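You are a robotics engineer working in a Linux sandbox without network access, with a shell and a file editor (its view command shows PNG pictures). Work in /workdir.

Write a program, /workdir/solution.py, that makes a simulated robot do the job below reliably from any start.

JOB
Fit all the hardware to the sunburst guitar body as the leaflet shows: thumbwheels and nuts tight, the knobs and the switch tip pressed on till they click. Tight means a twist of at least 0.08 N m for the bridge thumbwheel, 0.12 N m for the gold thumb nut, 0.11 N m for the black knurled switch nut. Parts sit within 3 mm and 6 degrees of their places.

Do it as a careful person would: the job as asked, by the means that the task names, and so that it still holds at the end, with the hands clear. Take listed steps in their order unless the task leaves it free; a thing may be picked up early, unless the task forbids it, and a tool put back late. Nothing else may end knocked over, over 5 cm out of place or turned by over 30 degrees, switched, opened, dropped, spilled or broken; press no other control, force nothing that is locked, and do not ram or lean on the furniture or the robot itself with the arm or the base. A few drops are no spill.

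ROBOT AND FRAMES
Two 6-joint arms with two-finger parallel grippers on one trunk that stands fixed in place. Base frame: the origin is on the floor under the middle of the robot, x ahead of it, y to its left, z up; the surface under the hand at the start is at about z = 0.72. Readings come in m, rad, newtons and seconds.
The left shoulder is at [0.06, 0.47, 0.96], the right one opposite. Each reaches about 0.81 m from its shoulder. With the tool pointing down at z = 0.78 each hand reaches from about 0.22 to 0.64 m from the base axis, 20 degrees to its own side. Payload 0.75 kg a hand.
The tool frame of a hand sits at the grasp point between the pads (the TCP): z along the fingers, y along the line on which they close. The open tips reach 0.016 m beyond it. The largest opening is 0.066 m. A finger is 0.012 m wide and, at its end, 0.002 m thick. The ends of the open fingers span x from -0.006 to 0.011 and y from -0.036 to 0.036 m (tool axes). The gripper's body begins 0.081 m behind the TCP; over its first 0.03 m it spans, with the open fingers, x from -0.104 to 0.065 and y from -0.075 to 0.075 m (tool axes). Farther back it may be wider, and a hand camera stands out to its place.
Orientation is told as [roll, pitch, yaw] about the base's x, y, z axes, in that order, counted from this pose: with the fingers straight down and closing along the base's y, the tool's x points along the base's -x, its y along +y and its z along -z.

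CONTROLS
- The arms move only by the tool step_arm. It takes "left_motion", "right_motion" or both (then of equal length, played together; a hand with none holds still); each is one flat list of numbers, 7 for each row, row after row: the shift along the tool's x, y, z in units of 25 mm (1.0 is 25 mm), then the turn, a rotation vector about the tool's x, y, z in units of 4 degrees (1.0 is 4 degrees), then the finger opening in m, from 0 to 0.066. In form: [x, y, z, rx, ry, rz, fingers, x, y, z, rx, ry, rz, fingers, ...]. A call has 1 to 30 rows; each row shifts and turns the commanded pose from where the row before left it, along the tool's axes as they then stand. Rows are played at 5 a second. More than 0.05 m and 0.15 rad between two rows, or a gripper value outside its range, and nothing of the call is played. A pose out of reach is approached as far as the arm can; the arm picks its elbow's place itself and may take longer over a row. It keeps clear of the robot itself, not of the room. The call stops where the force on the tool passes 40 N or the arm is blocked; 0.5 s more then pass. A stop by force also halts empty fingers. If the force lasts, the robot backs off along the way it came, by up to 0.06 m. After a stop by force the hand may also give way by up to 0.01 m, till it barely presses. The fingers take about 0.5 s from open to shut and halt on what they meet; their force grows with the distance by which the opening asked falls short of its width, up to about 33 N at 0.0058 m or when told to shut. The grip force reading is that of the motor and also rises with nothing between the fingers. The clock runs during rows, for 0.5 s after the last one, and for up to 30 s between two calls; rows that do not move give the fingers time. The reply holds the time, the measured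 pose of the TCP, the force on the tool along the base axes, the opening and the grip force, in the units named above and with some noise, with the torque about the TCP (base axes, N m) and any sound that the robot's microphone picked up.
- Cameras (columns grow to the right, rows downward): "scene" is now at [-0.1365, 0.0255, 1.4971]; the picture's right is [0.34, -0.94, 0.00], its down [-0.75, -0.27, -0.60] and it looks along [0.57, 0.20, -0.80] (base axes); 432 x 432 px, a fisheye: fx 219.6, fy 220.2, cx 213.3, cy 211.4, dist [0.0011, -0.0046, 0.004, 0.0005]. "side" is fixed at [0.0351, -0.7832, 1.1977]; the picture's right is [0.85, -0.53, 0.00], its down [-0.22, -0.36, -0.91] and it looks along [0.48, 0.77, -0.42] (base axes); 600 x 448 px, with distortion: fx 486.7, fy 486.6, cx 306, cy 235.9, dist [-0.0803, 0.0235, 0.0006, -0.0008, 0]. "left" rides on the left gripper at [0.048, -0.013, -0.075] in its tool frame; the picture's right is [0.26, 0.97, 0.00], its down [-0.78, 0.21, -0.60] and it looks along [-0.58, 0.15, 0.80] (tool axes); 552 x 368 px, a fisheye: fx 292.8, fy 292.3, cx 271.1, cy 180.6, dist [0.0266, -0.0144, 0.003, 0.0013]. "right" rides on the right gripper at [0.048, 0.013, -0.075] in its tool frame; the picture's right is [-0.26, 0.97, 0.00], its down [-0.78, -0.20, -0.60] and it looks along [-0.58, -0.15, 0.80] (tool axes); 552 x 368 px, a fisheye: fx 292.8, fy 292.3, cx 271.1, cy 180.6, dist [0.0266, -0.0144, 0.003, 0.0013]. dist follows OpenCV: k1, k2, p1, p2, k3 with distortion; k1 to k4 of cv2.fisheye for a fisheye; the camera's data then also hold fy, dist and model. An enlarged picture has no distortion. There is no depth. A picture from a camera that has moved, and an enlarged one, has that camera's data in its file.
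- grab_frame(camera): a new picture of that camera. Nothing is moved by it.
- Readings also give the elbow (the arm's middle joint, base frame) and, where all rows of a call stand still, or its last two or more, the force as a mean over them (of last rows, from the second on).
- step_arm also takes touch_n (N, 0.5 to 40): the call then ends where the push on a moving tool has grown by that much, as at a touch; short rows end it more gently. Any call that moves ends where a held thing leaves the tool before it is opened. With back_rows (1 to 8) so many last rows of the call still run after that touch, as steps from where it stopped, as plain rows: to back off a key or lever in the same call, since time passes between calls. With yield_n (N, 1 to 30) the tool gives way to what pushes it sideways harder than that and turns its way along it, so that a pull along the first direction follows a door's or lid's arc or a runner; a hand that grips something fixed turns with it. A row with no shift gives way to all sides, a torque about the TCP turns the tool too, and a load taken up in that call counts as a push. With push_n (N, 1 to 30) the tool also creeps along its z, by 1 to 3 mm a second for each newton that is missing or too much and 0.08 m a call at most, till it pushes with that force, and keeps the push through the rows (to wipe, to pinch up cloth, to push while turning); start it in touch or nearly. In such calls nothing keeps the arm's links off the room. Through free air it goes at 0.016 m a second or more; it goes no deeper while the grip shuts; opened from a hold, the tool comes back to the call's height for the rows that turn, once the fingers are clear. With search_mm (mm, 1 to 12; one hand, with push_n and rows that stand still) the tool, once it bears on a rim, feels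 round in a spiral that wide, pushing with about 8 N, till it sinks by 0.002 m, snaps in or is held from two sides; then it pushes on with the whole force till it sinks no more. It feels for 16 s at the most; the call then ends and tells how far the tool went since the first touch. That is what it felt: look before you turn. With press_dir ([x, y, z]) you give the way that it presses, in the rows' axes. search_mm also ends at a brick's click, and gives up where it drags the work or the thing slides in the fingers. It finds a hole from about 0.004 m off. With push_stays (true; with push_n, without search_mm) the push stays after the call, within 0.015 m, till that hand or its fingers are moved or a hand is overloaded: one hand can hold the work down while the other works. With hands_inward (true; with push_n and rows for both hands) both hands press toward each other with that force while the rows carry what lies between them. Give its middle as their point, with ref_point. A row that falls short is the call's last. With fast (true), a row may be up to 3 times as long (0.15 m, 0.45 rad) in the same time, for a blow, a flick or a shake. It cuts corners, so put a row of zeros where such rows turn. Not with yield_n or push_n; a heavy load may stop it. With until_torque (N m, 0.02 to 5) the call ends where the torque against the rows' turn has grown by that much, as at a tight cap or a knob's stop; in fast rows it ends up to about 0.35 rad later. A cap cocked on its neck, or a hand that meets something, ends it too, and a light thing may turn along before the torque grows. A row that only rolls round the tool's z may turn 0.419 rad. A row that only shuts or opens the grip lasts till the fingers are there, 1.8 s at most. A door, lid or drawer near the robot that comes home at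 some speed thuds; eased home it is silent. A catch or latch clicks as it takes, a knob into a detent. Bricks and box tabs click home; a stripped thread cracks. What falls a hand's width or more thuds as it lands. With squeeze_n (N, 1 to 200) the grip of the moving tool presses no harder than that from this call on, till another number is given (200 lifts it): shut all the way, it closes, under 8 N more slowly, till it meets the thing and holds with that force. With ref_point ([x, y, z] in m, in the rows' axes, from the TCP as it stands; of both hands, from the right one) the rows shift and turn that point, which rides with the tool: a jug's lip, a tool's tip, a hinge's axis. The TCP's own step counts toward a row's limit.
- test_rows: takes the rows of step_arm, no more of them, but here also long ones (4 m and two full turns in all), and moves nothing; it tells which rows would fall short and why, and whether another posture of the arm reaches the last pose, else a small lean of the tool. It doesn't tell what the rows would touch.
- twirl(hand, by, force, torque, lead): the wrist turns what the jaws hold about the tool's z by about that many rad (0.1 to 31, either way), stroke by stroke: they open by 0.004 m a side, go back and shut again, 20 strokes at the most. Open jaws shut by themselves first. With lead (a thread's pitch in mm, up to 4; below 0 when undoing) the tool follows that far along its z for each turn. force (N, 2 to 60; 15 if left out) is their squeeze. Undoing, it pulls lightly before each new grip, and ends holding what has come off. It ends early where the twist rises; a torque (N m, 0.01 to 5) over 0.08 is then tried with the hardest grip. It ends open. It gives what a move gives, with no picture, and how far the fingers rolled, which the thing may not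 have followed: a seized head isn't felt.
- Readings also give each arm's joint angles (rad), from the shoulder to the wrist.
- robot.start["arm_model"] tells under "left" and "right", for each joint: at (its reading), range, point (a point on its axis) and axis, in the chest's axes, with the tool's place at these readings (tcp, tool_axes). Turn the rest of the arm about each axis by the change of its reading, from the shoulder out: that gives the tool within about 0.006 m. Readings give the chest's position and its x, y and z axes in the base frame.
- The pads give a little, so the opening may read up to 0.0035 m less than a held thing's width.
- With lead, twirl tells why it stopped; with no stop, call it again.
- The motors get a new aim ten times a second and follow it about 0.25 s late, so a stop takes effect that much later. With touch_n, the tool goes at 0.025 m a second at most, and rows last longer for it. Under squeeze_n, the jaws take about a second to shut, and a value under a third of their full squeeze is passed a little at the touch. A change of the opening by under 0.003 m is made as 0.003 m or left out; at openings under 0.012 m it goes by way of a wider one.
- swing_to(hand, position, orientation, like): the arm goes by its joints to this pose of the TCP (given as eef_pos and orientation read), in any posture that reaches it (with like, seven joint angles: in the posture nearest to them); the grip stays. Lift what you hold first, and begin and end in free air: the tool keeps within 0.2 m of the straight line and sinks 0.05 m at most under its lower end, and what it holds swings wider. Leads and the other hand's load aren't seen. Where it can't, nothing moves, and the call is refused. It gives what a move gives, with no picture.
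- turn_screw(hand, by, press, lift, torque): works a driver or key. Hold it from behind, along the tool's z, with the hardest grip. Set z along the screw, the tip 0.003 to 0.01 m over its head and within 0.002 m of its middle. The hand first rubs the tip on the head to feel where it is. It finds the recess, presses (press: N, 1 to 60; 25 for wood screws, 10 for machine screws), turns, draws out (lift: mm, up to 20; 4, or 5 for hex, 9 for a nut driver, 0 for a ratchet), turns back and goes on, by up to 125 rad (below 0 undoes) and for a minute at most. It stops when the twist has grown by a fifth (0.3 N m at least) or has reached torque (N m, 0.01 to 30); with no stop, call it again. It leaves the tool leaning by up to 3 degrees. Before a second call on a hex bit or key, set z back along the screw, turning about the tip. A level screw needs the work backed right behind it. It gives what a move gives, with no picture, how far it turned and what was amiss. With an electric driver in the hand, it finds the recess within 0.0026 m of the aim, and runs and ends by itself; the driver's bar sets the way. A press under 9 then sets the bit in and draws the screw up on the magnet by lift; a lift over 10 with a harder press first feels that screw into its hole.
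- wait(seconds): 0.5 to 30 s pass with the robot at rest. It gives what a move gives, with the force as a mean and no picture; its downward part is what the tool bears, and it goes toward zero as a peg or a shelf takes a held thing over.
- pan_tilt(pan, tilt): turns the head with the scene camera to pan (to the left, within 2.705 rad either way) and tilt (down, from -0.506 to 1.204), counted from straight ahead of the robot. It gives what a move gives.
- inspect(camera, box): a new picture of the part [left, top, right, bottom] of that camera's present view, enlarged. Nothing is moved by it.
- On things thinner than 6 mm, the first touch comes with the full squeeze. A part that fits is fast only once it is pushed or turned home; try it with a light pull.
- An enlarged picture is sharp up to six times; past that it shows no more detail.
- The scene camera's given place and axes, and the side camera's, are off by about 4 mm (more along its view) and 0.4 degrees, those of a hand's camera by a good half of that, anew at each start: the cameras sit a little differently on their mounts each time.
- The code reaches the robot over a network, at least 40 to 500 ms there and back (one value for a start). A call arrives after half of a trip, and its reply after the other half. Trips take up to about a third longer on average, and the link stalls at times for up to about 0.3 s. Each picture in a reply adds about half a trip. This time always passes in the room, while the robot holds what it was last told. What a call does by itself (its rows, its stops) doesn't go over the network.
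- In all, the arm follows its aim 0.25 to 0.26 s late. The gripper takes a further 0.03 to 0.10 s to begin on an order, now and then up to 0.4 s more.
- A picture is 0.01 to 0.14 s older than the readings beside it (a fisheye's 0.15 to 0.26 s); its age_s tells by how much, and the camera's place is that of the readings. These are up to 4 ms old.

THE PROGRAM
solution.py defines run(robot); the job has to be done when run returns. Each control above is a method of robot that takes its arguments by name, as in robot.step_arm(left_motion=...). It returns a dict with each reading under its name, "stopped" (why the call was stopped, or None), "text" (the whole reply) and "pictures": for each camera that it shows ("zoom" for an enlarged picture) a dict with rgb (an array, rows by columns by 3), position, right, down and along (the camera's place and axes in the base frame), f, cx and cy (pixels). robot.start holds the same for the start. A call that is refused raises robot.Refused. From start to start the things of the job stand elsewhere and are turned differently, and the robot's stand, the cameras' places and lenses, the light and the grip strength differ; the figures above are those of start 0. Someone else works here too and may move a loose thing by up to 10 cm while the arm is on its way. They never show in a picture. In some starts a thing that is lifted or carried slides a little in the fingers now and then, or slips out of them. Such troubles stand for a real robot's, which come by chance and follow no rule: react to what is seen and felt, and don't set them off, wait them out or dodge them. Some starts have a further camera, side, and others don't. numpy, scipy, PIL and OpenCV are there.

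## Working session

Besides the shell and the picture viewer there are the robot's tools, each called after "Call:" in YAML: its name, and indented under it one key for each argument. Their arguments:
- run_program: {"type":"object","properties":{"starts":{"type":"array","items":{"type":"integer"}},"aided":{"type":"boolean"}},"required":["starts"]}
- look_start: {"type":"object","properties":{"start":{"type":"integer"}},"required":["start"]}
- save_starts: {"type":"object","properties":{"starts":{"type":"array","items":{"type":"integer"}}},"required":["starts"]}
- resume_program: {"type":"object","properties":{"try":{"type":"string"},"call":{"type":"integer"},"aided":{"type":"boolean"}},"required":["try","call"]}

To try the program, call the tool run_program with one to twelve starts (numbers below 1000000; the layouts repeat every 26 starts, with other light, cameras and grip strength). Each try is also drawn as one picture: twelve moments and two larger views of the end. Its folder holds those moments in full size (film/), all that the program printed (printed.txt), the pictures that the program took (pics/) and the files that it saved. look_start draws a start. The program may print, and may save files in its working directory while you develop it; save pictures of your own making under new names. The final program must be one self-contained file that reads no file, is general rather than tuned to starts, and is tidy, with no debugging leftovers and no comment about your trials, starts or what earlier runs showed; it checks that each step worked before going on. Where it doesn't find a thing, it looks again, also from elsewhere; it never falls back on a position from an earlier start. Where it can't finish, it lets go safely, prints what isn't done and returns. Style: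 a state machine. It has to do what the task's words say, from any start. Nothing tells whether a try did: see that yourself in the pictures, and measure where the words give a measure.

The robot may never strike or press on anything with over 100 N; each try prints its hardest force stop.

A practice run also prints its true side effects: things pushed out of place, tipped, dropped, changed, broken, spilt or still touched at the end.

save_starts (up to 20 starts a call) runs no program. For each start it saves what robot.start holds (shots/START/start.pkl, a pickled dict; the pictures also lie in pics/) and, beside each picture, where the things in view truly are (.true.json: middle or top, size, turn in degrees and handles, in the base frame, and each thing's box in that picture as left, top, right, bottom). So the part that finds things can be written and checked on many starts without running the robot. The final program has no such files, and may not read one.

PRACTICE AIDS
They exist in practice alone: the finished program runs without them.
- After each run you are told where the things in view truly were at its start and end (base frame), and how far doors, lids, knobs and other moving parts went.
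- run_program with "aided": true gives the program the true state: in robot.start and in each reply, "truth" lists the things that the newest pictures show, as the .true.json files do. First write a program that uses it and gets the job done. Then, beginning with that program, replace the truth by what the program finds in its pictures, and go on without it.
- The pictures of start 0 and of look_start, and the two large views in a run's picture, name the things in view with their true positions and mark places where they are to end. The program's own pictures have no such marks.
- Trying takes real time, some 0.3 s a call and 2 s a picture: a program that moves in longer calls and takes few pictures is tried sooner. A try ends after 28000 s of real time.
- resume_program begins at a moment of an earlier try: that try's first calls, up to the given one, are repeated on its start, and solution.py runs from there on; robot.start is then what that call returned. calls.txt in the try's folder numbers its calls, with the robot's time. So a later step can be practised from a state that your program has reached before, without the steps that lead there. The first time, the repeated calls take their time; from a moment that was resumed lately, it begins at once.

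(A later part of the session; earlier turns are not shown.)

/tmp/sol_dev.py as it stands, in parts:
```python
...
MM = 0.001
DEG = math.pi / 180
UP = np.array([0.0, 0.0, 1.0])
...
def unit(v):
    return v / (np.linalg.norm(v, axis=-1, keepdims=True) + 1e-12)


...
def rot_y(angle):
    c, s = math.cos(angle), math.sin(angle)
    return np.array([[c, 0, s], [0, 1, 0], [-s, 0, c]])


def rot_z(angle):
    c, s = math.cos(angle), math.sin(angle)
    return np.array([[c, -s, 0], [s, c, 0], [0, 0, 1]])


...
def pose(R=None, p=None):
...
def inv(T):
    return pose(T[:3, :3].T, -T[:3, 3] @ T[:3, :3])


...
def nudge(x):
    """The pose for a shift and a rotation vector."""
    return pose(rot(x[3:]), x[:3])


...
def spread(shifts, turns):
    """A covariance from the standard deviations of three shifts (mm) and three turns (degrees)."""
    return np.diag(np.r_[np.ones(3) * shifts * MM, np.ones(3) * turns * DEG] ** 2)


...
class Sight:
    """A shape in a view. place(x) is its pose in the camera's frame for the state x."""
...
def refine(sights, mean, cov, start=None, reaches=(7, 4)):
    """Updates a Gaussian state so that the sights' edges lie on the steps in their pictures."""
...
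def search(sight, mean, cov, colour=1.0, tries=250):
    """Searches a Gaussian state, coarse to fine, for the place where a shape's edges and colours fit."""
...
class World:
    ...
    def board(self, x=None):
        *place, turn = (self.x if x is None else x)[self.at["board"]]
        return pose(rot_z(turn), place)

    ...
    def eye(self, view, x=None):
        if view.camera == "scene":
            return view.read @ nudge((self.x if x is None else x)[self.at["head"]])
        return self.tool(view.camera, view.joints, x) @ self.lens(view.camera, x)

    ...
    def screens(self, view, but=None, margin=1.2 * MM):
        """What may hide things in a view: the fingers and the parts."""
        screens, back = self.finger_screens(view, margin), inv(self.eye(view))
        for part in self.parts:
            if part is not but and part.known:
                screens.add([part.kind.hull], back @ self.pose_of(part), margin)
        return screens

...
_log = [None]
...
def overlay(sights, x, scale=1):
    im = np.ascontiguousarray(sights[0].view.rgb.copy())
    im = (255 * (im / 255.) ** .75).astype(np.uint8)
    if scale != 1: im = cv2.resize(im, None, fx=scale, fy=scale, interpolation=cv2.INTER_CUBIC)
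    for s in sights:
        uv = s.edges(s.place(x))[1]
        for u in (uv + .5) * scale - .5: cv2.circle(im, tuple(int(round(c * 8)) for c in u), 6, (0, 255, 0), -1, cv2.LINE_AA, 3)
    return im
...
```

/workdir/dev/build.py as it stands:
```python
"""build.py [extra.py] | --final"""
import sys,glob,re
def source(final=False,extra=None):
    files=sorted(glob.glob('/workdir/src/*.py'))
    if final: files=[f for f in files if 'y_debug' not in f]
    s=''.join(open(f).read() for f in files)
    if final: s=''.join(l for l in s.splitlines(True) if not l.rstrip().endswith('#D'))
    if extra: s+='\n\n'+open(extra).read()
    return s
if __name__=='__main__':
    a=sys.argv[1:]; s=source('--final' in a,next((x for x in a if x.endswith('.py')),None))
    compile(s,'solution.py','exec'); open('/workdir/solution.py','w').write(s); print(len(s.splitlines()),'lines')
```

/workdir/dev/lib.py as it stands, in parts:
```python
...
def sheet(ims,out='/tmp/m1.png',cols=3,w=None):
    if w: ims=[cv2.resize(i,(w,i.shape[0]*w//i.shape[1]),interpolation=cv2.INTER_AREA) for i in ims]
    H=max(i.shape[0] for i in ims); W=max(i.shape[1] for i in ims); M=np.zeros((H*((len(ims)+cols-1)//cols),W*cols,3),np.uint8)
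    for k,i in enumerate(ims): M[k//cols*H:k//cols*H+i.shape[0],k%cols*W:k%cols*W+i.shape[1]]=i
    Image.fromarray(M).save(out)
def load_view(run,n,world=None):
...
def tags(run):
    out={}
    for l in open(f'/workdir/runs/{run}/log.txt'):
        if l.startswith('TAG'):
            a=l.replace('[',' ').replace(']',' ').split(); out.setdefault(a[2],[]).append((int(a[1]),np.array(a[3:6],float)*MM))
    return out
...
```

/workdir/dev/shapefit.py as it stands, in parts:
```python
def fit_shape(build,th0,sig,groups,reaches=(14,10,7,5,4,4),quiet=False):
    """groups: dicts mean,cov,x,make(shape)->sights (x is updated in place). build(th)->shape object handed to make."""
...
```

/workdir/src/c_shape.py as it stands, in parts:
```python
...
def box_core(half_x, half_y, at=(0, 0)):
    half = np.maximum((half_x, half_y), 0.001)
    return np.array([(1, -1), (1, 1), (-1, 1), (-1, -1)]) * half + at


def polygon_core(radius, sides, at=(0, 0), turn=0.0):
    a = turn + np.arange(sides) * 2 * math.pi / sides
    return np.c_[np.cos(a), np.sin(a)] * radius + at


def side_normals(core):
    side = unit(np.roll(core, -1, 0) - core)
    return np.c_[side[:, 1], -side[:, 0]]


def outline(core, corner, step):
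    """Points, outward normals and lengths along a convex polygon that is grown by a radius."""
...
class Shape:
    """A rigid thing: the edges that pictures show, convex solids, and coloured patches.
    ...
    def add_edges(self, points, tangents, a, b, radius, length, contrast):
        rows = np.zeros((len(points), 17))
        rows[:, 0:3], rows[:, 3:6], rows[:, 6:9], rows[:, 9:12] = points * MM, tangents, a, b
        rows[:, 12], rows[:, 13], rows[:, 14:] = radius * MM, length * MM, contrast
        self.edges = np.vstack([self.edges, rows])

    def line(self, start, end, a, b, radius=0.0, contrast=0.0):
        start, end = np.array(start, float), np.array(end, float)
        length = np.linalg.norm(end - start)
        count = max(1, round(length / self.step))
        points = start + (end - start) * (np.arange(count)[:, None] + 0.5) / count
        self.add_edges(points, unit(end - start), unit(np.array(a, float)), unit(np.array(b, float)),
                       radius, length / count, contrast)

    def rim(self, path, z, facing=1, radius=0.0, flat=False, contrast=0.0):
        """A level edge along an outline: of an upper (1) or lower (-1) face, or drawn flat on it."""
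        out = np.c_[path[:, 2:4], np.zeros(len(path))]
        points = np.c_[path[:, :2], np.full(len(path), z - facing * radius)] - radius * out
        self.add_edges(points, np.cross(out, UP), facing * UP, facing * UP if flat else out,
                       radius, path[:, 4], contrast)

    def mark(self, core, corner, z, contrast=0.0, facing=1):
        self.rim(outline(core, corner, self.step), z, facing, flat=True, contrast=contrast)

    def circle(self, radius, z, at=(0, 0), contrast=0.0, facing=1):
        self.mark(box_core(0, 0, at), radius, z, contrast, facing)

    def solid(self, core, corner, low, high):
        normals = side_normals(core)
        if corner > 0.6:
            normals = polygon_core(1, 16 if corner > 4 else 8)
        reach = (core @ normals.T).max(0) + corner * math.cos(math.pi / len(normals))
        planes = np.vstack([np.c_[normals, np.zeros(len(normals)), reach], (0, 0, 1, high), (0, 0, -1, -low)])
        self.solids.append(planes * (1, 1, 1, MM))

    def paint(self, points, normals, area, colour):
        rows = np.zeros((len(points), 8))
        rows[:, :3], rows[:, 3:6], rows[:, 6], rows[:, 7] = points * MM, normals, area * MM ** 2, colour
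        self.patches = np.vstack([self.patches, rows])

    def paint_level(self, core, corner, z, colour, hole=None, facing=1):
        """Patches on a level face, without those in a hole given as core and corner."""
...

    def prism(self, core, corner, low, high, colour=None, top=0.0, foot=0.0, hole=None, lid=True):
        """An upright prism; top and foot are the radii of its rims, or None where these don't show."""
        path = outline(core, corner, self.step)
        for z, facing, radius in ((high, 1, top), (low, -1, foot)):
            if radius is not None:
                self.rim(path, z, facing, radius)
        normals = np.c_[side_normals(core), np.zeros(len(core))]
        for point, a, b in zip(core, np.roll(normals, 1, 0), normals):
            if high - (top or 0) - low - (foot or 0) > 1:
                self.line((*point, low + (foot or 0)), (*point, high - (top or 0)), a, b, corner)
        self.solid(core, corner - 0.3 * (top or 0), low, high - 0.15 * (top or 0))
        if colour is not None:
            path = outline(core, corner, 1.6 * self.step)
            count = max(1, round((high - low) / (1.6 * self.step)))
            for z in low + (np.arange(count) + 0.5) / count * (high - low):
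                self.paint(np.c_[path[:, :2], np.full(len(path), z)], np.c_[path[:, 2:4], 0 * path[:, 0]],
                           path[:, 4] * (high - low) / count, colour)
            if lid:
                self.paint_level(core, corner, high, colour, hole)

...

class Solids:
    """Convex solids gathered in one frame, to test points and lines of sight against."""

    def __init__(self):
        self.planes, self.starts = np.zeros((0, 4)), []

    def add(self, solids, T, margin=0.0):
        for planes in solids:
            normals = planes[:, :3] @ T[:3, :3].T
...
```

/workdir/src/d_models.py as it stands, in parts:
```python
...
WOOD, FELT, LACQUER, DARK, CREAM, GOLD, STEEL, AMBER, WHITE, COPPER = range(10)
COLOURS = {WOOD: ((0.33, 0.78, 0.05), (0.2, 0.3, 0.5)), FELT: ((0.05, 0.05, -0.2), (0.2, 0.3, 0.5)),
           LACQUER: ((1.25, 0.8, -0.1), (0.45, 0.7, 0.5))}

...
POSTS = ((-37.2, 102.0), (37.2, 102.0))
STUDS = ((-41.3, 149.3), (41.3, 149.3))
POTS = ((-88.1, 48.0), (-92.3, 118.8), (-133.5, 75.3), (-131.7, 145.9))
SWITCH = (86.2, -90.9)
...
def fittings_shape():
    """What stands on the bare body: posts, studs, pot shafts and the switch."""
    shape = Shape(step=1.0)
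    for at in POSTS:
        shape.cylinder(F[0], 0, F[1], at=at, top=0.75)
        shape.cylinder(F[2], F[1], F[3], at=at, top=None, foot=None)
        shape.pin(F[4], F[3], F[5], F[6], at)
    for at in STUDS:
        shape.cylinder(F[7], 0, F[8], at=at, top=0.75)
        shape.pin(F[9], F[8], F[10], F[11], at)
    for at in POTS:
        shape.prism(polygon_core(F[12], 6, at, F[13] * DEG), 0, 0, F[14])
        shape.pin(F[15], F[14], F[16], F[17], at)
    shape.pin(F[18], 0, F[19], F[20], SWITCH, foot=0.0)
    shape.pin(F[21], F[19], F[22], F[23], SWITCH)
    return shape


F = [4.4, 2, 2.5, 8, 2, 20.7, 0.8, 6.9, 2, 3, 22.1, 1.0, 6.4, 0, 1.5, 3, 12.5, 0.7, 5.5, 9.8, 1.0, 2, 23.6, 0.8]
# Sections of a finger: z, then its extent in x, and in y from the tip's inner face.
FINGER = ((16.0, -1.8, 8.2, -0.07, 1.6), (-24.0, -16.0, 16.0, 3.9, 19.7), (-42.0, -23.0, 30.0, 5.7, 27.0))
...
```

View /tmp/m1.png

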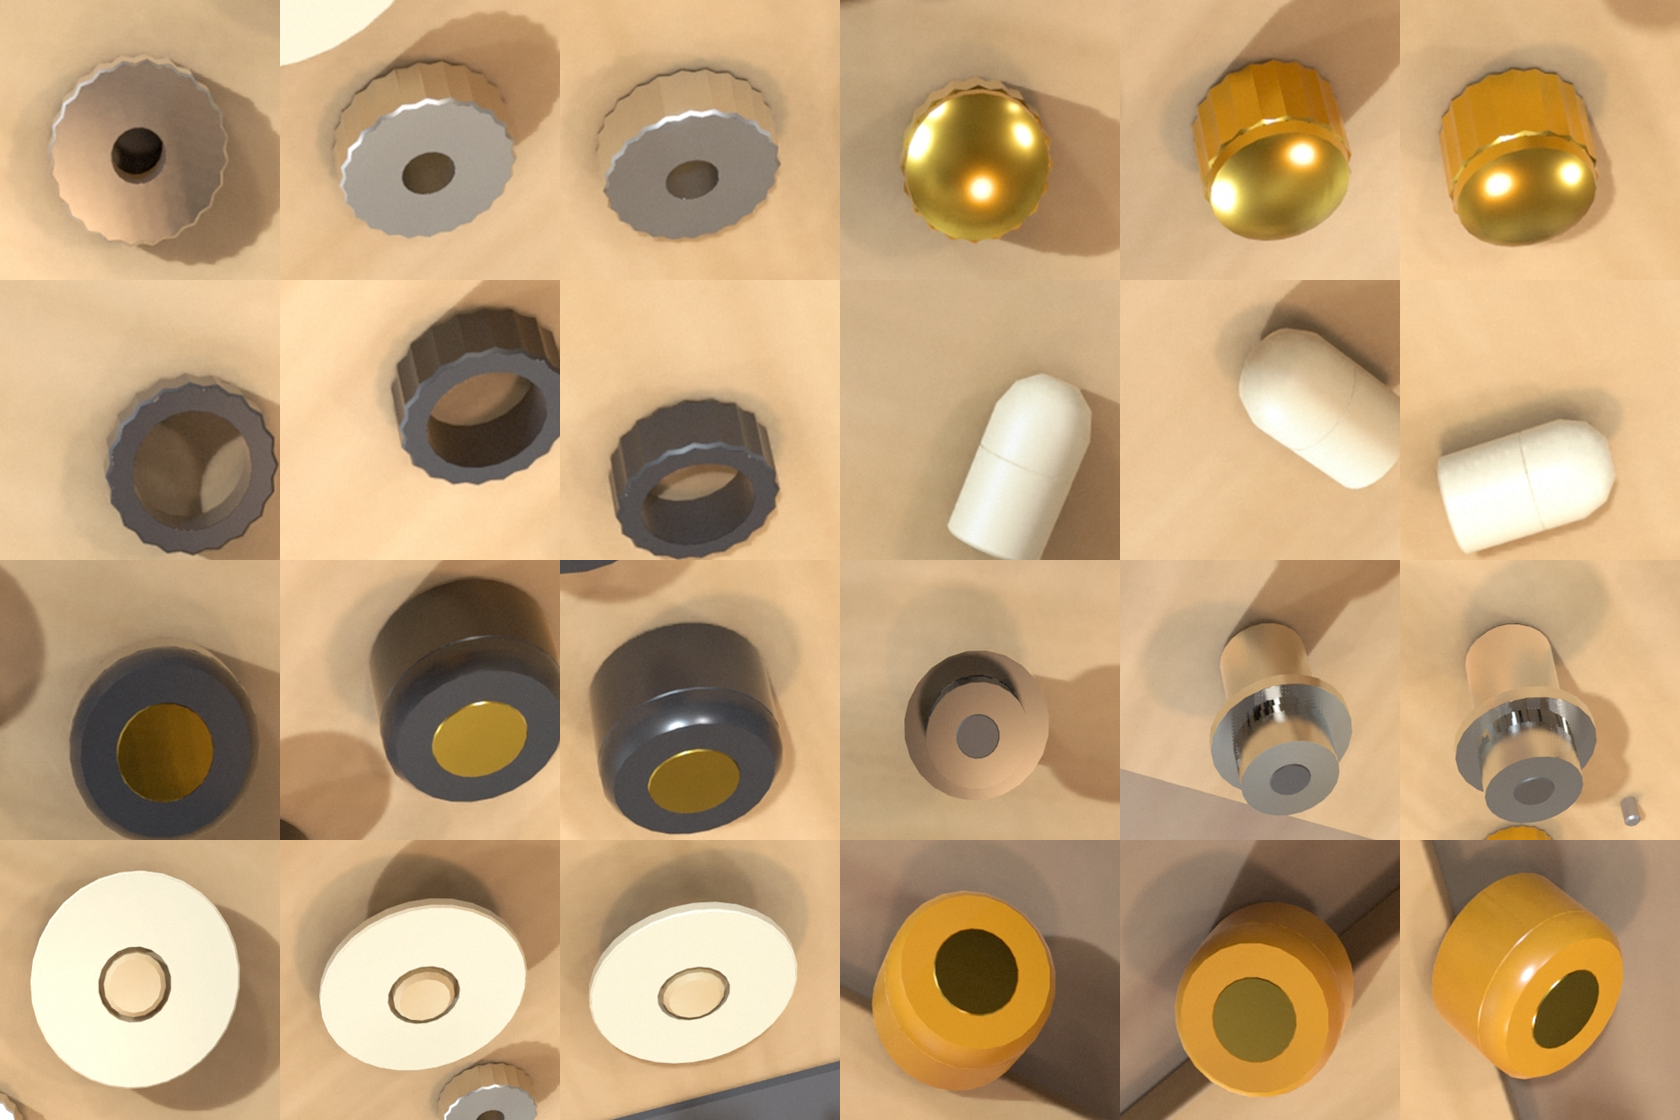

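View /tmp/m2.png

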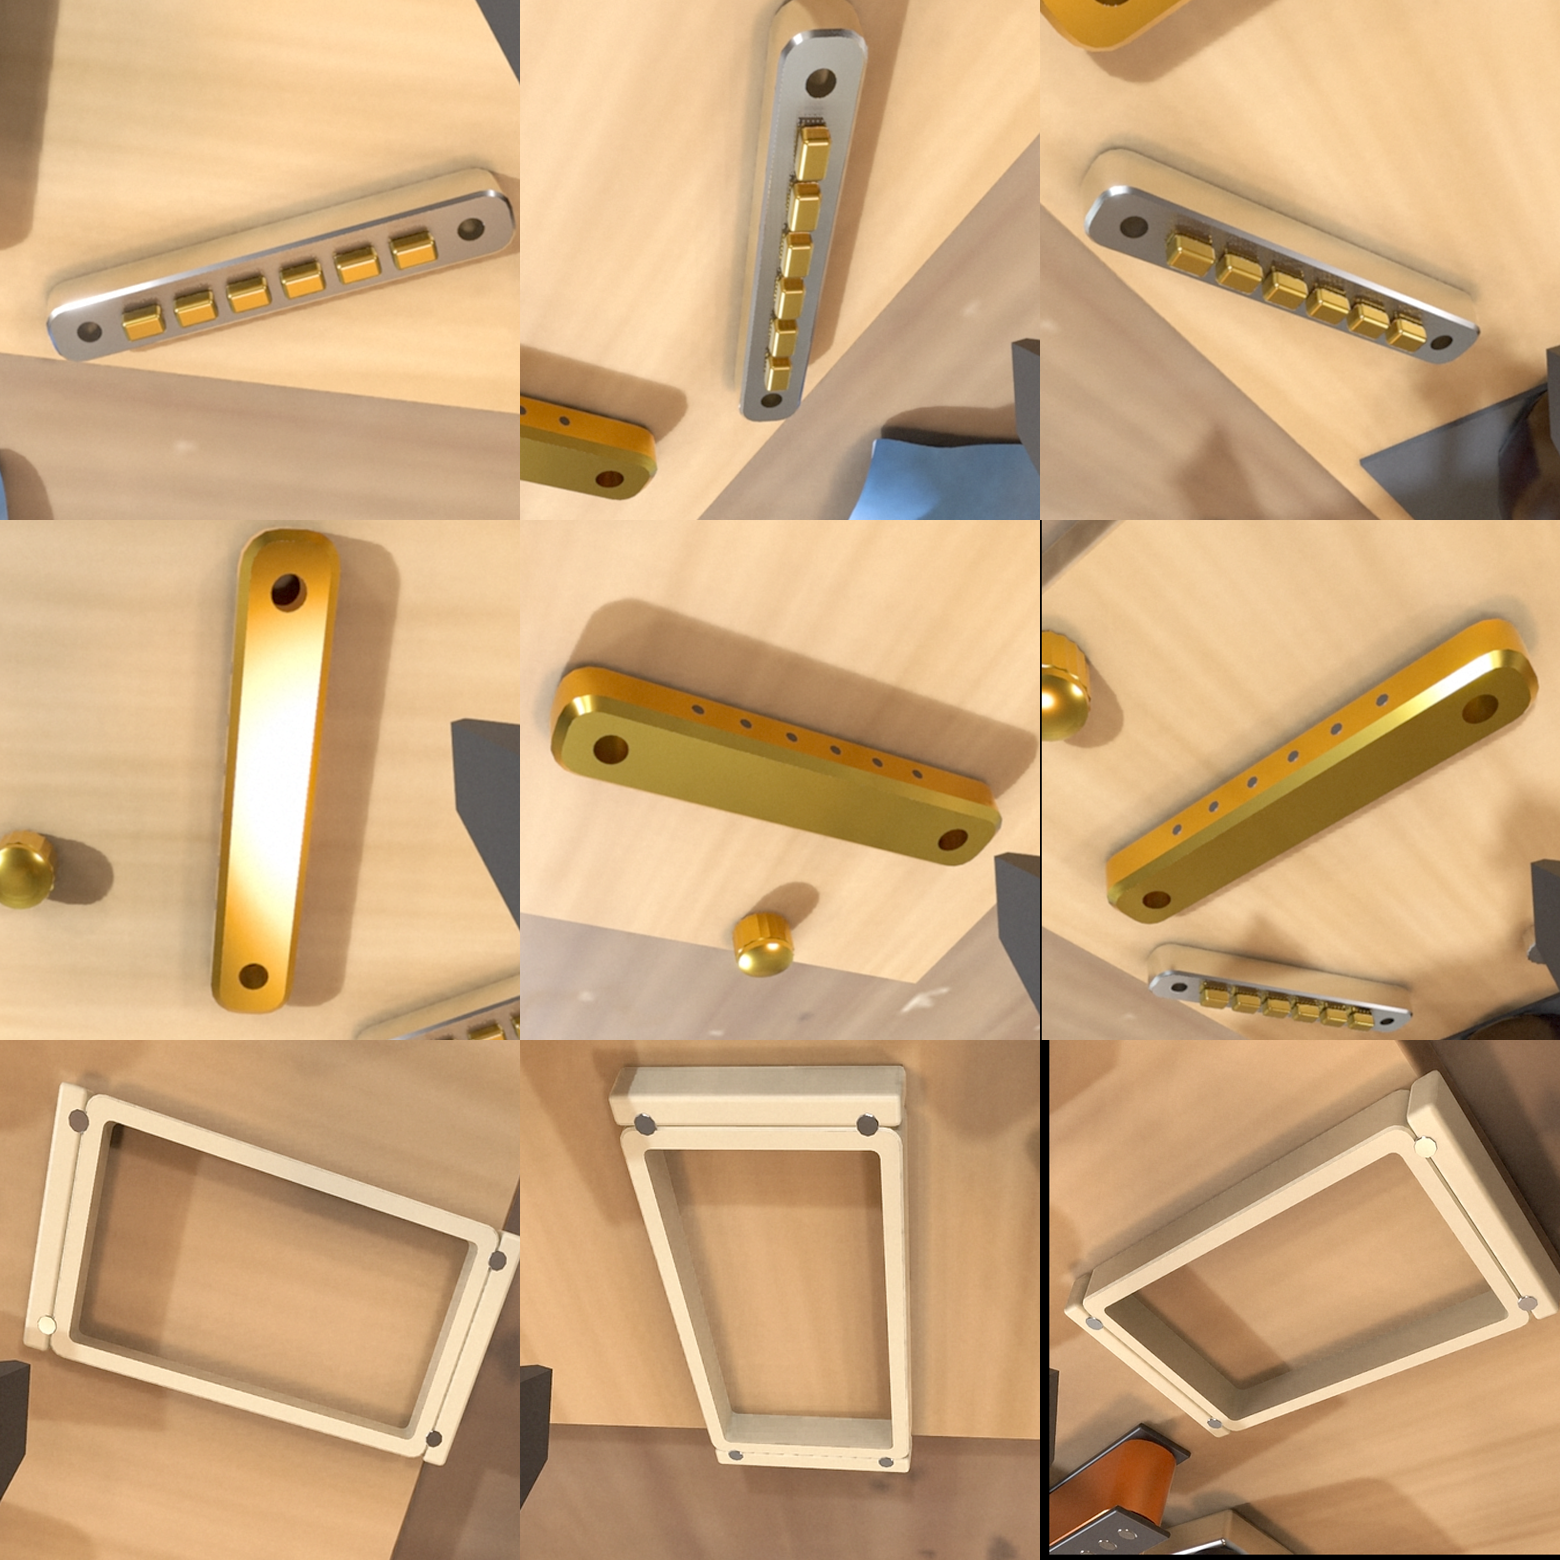

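View /tmp/m3.png

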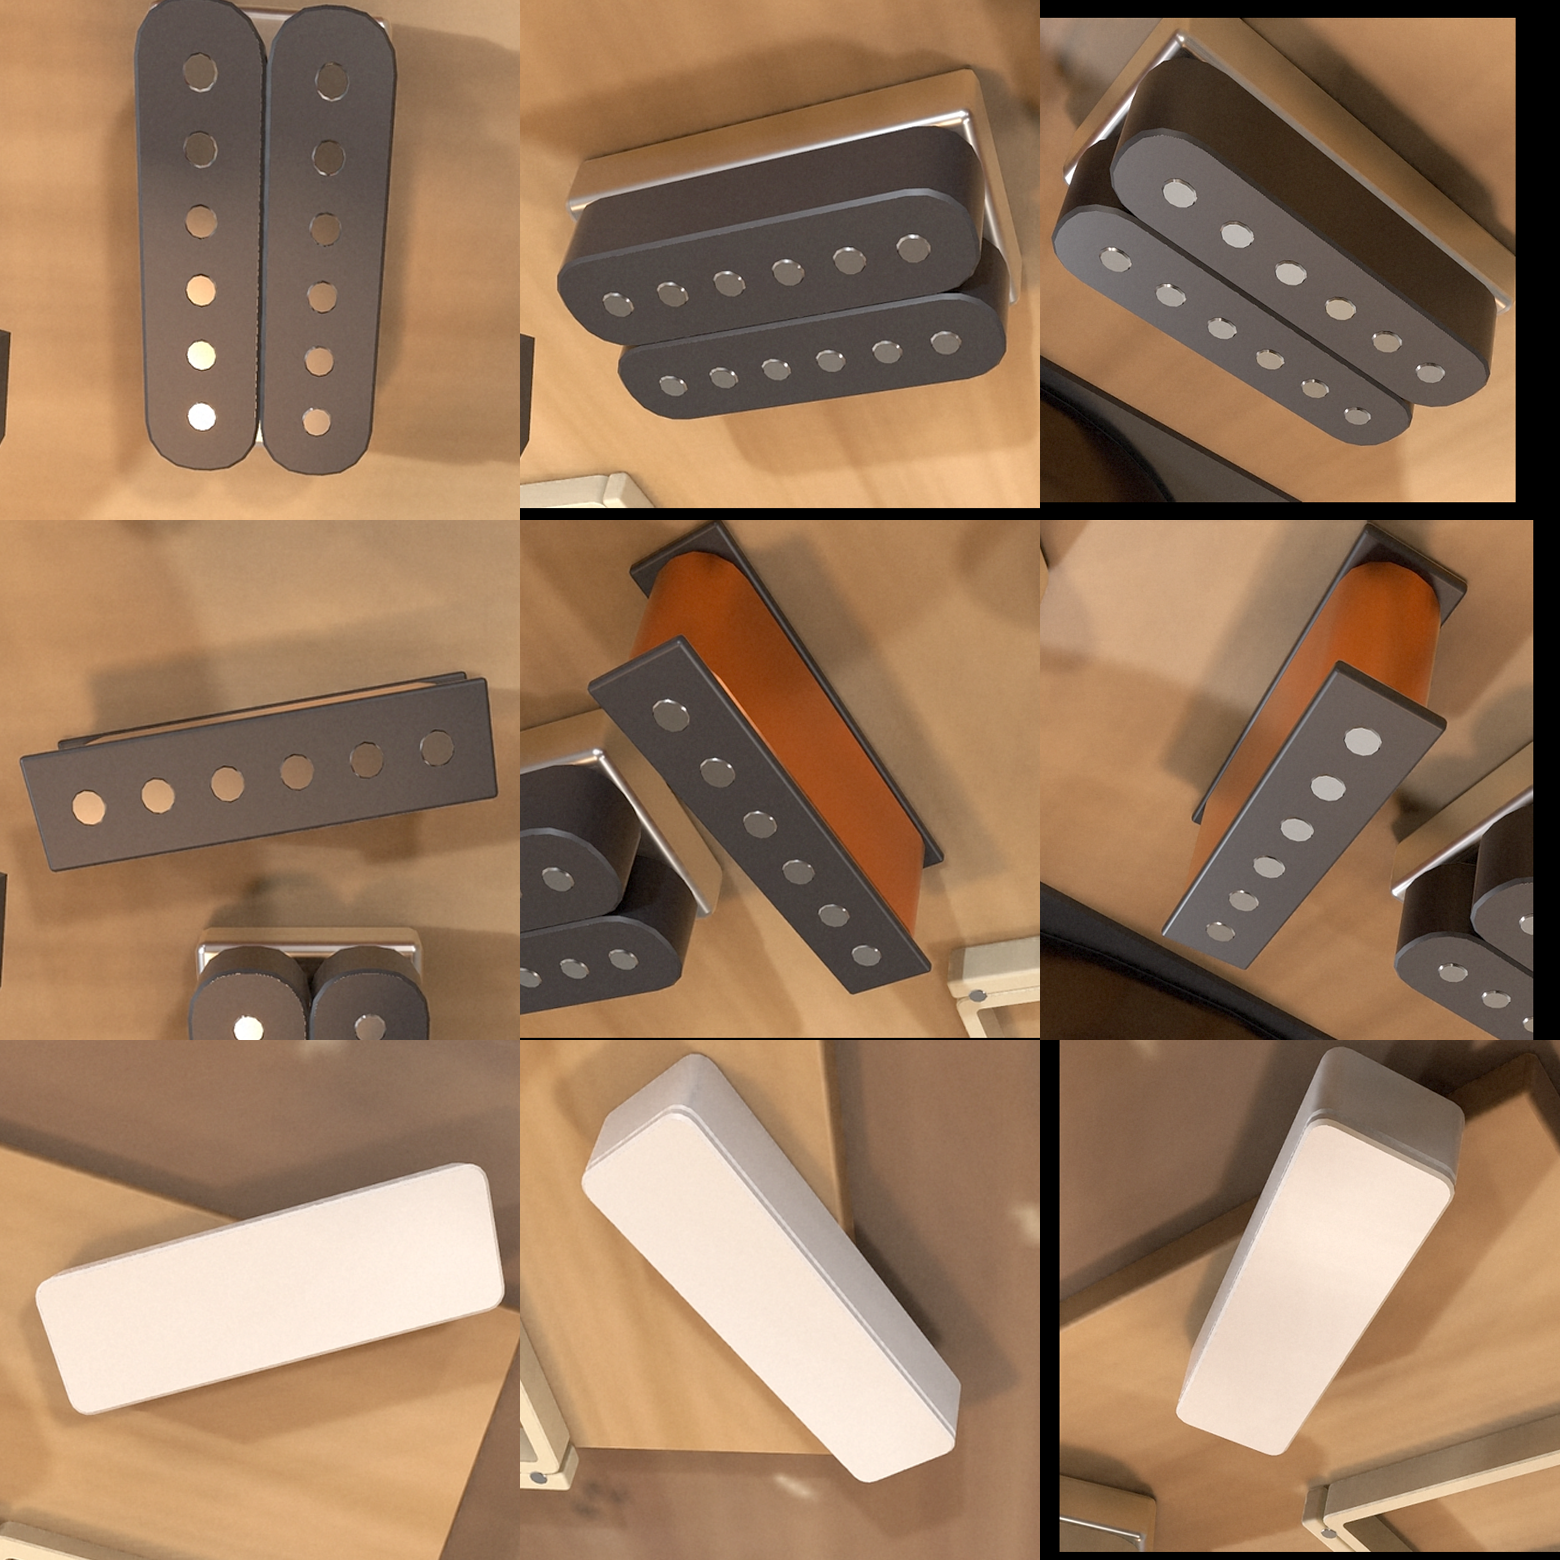

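```bash
cd /workdir; python3 - <<'EOF'
p='src/c_shape.py'; s=open(p).read()
old=s[s.index("    def prism(self"):s.index("class Solids")]
new='''    def prism(self, core, corner, low, high, side=None, top=None, rounding=0.0, chamfer=0.0, foot=True, hole=None):
        """An upright prism with the colours of its side and top; its upper rim is rounded or chamfered."""
        path, shoulder = outline(core, corner, self.step), high - rounding - chamfer
        if chamfer:
            for size, z, upper in ((corner, shoulder, False), (corner - chamfer, high, True)):
                bevel = outline(core, size, self.step)
                out = np.c_[bevel[:, 2:4], np.zeros(len(bevel))]
                self.add_edges(np.c_[bevel[:, :2], np.full(len(bevel), z)], np.cross(out, UP), unit(out + UP),
                               UP if upper else out, 0, bevel[:, 4], 0)
        else:
            self.rim(path, high, 1, rounding)
        if foot:
            self.rim(path, low, -1)
        normals = np.c_[side_normals(core), np.zeros(len(core))]
        for point, a, b in zip(core, np.roll(normals, 1, 0), normals):
            if shoulder - low > 1.2:
                self.line((*point, low), (*point, shoulder), a, b, corner)
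        self.solid(core, corner, low, shoulder)
        if shoulder < high - 0.5:
            self.solid(core, corner - chamfer - 0.35 * rounding, shoulder, high - 0.3 * rounding)
        if side is not None:
            path = outline(core, corner, 1.6 * self.step)
            count = max(1, round((high - low) / (1.6 * self.step)))
            for z in low + (np.arange(count) + 0.5) / count * (high - low - 0.4 * rounding):
                self.paint(np.c_[path[:, :2], np.full(len(path), z)], np.c_[path[:, 2:4], 0 * path[:, 0]],
                           path[:, 4] * (high - low) / count, side)
        if top is not None:
            self.paint_level(core, corner - 0.4 * rounding, high, top, hole)

    def cylinder(self, radius, low, high, side=None, top=None, at=(0, 0), **options):
        self.prism(box_core(0, 0, at), radius, low, high, side, top, **options)

    def block(self, half_x, half_y, corner, low, high, side=None, top=None, at=(0, 0), **options):
        self.prism(box_core(half_x - corner, half_y - corner, at), corner, low, high, side, top, **options)


'''
s=s.replace(old,new); open(p,'w').write(s)
p='src/d_models.py'; s=open(p).read()
old=s[s.index("    for at in POSTS:"):s.index("# Sections of a finger")]
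new='''    F = DIM["fit"]
    for at in POSTS:
        shape.cylinder(F[0], 0, F[1], at=at)
        shape.cylinder(F[2], F[1], F[3], at=at, foot=False)
        shape.cylinder(F[4], F[3], F[5], at=at, chamfer=F[6], foot=False)
    for at in STUDS:
        shape.cylinder(F[7], 0, F[8], at=at)
        shape.cylinder(F[9], F[8], F[10], at=at, chamfer=F[11], foot=False)
    for at in POTS:
        shape.prism(polygon_core(F[12], 6, at), 0, 0, F[14])
        shape.cylinder(F[15], F[14], F[16], at=at, chamfer=F[17], foot=False)
    shape.cylinder(F[18], 0, F[19], at=SWITCH, chamfer=F[20])
    shape.cylinder(F[21], F[19], F[22], at=SWITCH, chamfer=F[23], foot=False)
    return shape


DIM = {"fit": [4.4, 1.5, 2.5, 7.5, 2, 20.7, 0.8, 6.9, 1.5, 3, 22, 1.0, 6.4, 0, 1.5, 3, 12.5, 0.7, 5.5, 9.3, 1.0, 2, 23.2, 0.8],
       "wheel": [9.3, 6, 2.7], "cap": [7.8, 8.3, 7.5, 9.6, 12], "nut": [8, 6, 5.7], "tip": [4.75, 16, 4], "knob": [12, 14.5, 2.5, 6, 15],
       "jack": [6.75, 18, 11, 20, 7.5, 28, 3], "washer": [17, 1.6, 5.7], "bridge": [45, 7, 4.5, 10, 0.8, 37.1, 2.25, 10.4, 3.5, 2.5, 14],
       "tail": [52, 9.5, 7, 12, 2, 41.25, 3.25], "ring": [39.5, 23.5, 35.5, 19.5, 8.7, 44.5, 23.5, 39.8, 19],
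       "twin": [35, 19, 12, 34.3, 9.2, 9.5, 26.5, 10.4, 2.3], "coil": [33, 8, 1.5, 25, 26.5, 32, 7.3, 10.4, 2.3], "cover": [35.5, 10.5, 3, 14]}
ROUND = box_core(0, 0)


def wheel_shape():
    F = DIM["wheel"]
    shape = Shape(0.8)
    shape.cylinder(F[0], 0, F[1], None, STEEL, hole=(ROUND, F[2]))
    shape.circle(F[2], F[1])
    shape.circle(F[2], 0, facing=-1)
    return shape


def cap_nut_shape():
    F = DIM["cap"]
    shape = Shape(0.8)
    shape.cylinder(F[0], 0, F[1], GOLD)
    shape.cylinder(F[2], F[1], F[3], GOLD, GOLD, foot=False)
    return shape


def switch_nut_shape():
    F = DIM["nut"]
    shape = Shape(0.8)
    shape.cylinder(F[0], 0, F[1], DARK, DARK, hole=(ROUND, F[2]))
    shape.circle(F[2], F[1])
    shape.circle(F[2], 0, facing=-1)
    return shape


def tip_shape():
    F = DIM["tip"]
    shape = Shape(0.7)
    shape.cylinder(F[0], 0, F[1], CREAM, CREAM, rounding=F[2])
    return shape


def knob_shape(colour):
    F = DIM["knob"]
    shape = Shape(1.0)
    shape.cylinder(F[0], 0, F[1], colour, colour, rounding=F[2], hole=(ROUND, F[3]))
    shape.circle(F[3], F[4])
    shape.paint_level(ROUND, F[3], F[4], GOLD)
    shape.paint_level(ROUND, F[0], 0, colour, facing=-1)
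    return shape


def jack_shape():
    F = DIM["jack"]
    shape = Shape(1.0)
    shape.cylinder(F[0], 0, F[1])
    shape.cylinder(F[2], F[1], F[3], None, STEEL)
    shape.cylinder(F[4], F[3], F[5], None, STEEL, foot=False)
    shape.circle(F[6], F[5])
    return shape


def washer_shape():
    F = DIM["washer"]
    shape = Shape(1.2)
    shape.cylinder(F[0], 0, F[1], CREAM, CREAM, hole=(ROUND, F[2]))
    shape.circle(F[2], F[1])
    return shape


def bridge_shape():
    F = DIM["bridge"]
    shape = Shape(1.4)
    shape.block(F[0], F[1], F[2], 0, F[3], None, STEEL, chamfer=F[4])
    for end in (-1, 1):
        shape.circle(F[6], F[3], (end * F[5], 0))
    for i in range(6):
        shape.block(F[8], F[9], 0.5, F[3], F[10], GOLD, GOLD, ((i - 2.5) * F[7], 0), rounding=0.5, foot=False)
    return shape


def tailpiece_shape():
    F = DIM["tail"]
    shape = Shape(1.6)
    shape.block(F[0], F[1], F[2], 0, F[3], GOLD, GOLD, chamfer=F[4])
    for end in (-1, 1):
        shape.circle(F[6], F[3], (end * F[5], 0))
    return shape


def ring_shape():
    F = DIM["ring"]
    shape = Shape(1.6)
    shape.block(F[5], F[1], 0.6, 0, F[4], CREAM, CREAM, rounding=0.5, hole=(box_core(F[2], F[3]), 0))
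    shape.mark(box_core(F[2] - 1.5, F[3] - 1.5), 1.5, F[4])
    shape.solids = []
    for side in (-1, 1):
        shape.solid(box_core(F[5], (F[1] - F[3]) / 2, (0, side * (F[1] + F[3]) / 2)), 0, 0, F[4])
        shape.solid(box_core((F[5] - F[2]) / 2, F[1], (side * (F[5] + F[2]) / 2, 0)), 0, 0, F[4])
        for end in (-1, 1):
            shape.circle(1.7, F[4] + 0.3, (end * F[7], side * F[8]))
    return shape


def twin_shape(colour):
    F = DIM["twin"]
    shape = Shape(1.8)
    shape.block(F[0], F[1], 0.6, 0, F[2], rounding=0.8)
    for side in (-1, 1):
        shape.block(F[3], F[4], F[4] - 0.3, F[2], F[6], colour, colour, (0, side * F[5]), chamfer=0.6)
        for i in range(6):
            shape.circle(F[8], F[6] + 0.4, ((i - 2.5) * F[7], side * F[5]))
    return shape


def coil_shape():
    F = DIM["coil"]
    shape = Shape(1.5)
    shape.block(F[0], F[1], 0.4, 0, F[2], rounding=0.3)
    shape.block(F[5], F[6], F[6] - 0.3, F[2], F[3], COPPER)
    shape.block(F[0], F[1], 0.4, F[3], F[4], None, DARK, rounding=0.3)
    for i in range(6):
        shape.circle(F[8], F[4] + 0.4, ((i - 2.5) * F[7], 0))
    return shape


def cover_shape():
    F = DIM["cover"]
    shape = Shape(1.5)
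    shape.block(F[0], F[1], F[2], 0, F[3], WHITE, WHITE, rounding=0.4)
    return shape


'''
s=s.replace(old,new)
s=s.replace("LACQUER: ((1.25, 0.8, -0.1), (0.45, 0.7, 0.5))}","""LACQUER: ((1.25, 0.8, -0.1), (0.45, 0.7, 0.5)), DARK: ((0.1, 0.1, -0.35), (0.2, 0.35, 0.2)),
           CREAM: ((0.1, 0.4, 0.17), (0.12, 0.2, 0.12)), GOLD: ((0.5, 1.8, -0.1), (0.3, 0.5, 0.3)),
           STEEL: ((0.1, 0.15, -0.05), (0.15, 0.25, 0.3)), AMBER: ((0.8, 1.7, 0), (0.25, 0.4, 0.3)),
           WHITE: ((0.12, 0.22, 0.15), (0.12, 0.18, 0.15)), COPPER: ((1.1, 1.1, -0.2), (0.3, 0.4, 0.3))}""")
open(p,'w').write(s)
EOF
cat > /tmp/t.py <<'EOF'
exec(open('/workdir/dev/lib.py').read()); exec(open('/workdir/dev/shapefit.py').read())
np.set_printoptions(precision=2); _log[0]=open('/dev/null','w')
T1,T10=tags('013_start1'),tags('013_start10')
def cov_join(a,n): 
    C=np.zeros((6+6*n,)*2); C[:6,:6]=a
    for i in range(n): C[6+6*i:12+6*i,6+6*i:12+6*i]=spread(.3,.07)
    return C
def group(run,items,shape,yaws,z0=0,lying=None):
    V=[load_view(run,n) for n,_ in items]; w=V[0][1]; p=items[0][1].copy(); p[2]=w.board()[2,3]+z0*MM
    backs=[inv(w.eye(v)) for v,w in V]; scr=[w.screens(v) for v,w in V]; best=None
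    for yaw in yaws:
        base=pose(rot_z(yaw*DEG),p); L=np.eye(4) if lying is None else lying
        def make(sh,base=base,L=L): return [Sight(v,sh,lambda x,i=i:nudge(x[6+6*i:12+6*i])@backs[i]@base@nudge(x[:6])@L,scr[i]) for i,(v,w) in enumerate(V)]
        C=cov_join(spread(np.array([4,4,.3]),np.array([.05,.05,(12 if lying is not None else 2 if len(shape.edges)>330 else .01)])),len(V)); S=make(shape); m=np.zeros(len(C))
        for s in S:
            x=search(s,m,C); x,_=refine(S,m,C,x,(20,12,8)); sc=np.mean([s.match for s in S])
            if best is None or sc>best[0]: best=(sc,dict(mean=m,cov=C,x=x,make=make))
    return best[1]
lie=pose(rot_y(np.pi/2),(-.008,0,.00475))
J=[('wheel',wheel_shape,[('013_start1','bridge_thumbwheel',[0])]),('cap',cap_nut_shape,[('013_start1','gold_thumb_nut',[0])]),('nut',switch_nut_shape,[('013_start1','nut',[0]),('013_start10','nut',[0])]),
('tip',tip_shape,[('013_start1','tip',range(0,360,30),0,lie),('013_start10','tip',range(0,360,30),0,lie)]),('knob',lambda:knob_shape(DARK),[('013_start1','black',[0])]),('jack',jack_shape,[('013_start1','barrel_jack',[0])]),('washer',washer_shape,[('013_start1','cream_switch_washer',[0],8)]),
('bridge',bridge_shape,[('013_start1','six-saddle_bridge',[116]),('013_start10','six-saddle_bridge',[-23])]),('tail',tailpiece_shape,[('013_start1','gold_tailpiece',[0]),('013_start10','gold_tailpiece',[0])]),('ring',ring_shape,[('013_start1','pickup_ring',[89]),('013_start10','pickup_ring',[76])]),
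('twin',lambda:twin_shape(DARK),[('013_start1','black_twin-coil_pickup',[0]),('013_start1','cream_twin-coil_pickup',[42]),('013_start10','cream_twin-coil_pickup',[-2])]),('coil',coil_shape,[('013_start1','narrow_copper_coil',[99])]),('cover',cover_shape,[('013_start1','white_coil_cover',[120])])]
ims=[]; out={}
for key,fn,gs in J:
    if len(sys.argv)>1 and key not in sys.argv: continue
    G=[group(g[0],(T1 if g[0].endswith('1') else T10)[g[1]],fn(),*g[2:]) for g in gs]
    def bld(th): DIM[key]=th; return fn()
    th,sd=fit_shape(bld,np.array(DIM[key])+.0123,.7,G,(14,10,7,5,4,4),True); bld(th); out[key]=th; print(key,th,sd,[round(float(s.match),2) for g in G for s in g['sights']],G[0]['x'][:3]*1e3)
    ims+=[overlay([s],G[0]['x']) for s in G[0]['sights'][1:]]
pickle.dump(out,open('/tmp/dims.pkl','wb')); sheet(ims[:14],cols=5,w=340); sheet(ims[14:] or ims,'/tmp/m2.png',cols=4,w=420)
EOF
time python3 /tmp/t.py
```

```text
wheel [9.11 6.54 2.84] [0.02 0.07 0.03] [0.42, 0.52, 0.59] [1.21 0.07 0.37]
cap [ 7.91  9.08  7.43 10.23 12.01] [0.02 0.07 0.02 0.07 0.7 ] [0.57, 0.74, 0.71] [ 2.45 -0.16  0.79]
nut [8.25 5.93 5.84] [0.02 0.05 0.02] [0.62, 0.6, 0.58, 0.6, 0.57, 0.64] [2.84 6.05 0.62]
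tip [ 5.04 17.02  4.69] [0.01 0.05 0.16] [0.8, 0.64, 0.83, 0.83, 0.77, 0.79] [-5.8  -3.2   0.65]
knob [11.89 15.59  3.02  6.03 15.32] [0.03 0.25 0.44 0.02 0.08] [0.5, 0.72, 0.66] [4.33 4.16 0.54]
jack [ 7.06 19.17 11.06 19.18  7.55 27.26  3.15] [0.04 0.1  0.02 0.09 0.02 0.09 0.03] [0.45, 0.72, 0.69] [ 3.6  -0.46  0.94]
washer [17.04  1.56  5.91] [0.03 0.06 0.03] [0.87, 0.72, 0.72] [ 1.29 -0.53  0.55]
bridge [45.    6.95  5.2   8.41 -0.02 37.67  2.37 10.42  3.81  2.35 12.94] [0.06 0.01 0.1  0.04 0.01 0.07 0.04 0.02 0.02 0.02 0.05] [0.57, 0.66, 0.66, 0.49, 0.52, 0.66] [ 1.49 -2.07  1.35]
tail [52.32  9.52  7.23 10.14  1.98 41.35  3.39] [0.06 0.02 0.1  0.04 0.02 0.06 0.03] [0.65, 0.79, 0.85, 0.85, 0.73, 0.87] [2.87 1.69 0.91]
ring [39.51 23.48 35.99 19.88  8.43 44.46 23.51 40.27 18.11] [0.7  0.03 0.04 0.02 0.05 0.05 0.7  0.05 0.03] [0.82, 0.69, 0.62, 0.84, 0.74, 0.68] [1.51 2.   0.57]
twin [34.84 18.32 12.39 35.09  9.5   9.54 26.85 10.05  2.31] [0.04 0.05 0.08 0.03 0.01 0.01 0.07 0.01 0.01] [0.59, 0.61, 0.72, 0.48, 0.44, 0.61, 0.49, 0.44, 0.61] [-1.88  0.65  0.08]
coil [33.07  7.81  1.31 24.09 26.03 32.04  7.75 10.08  2.24] [0.06 0.02 0.08 0.09 0.09 0.07 0.03 0.02 0.02] [0.55, 0.7, 0.66] [0.86 0.99 0.53]
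cover [36.   10.72  3.29 13.72] [0.06 0.02 0.11 0.08] [0.85, 0.74, 0.78] [1.61 1.16 0.03]
real	0m25.588s
user	0m24.832s
sys	0m0.296s
```

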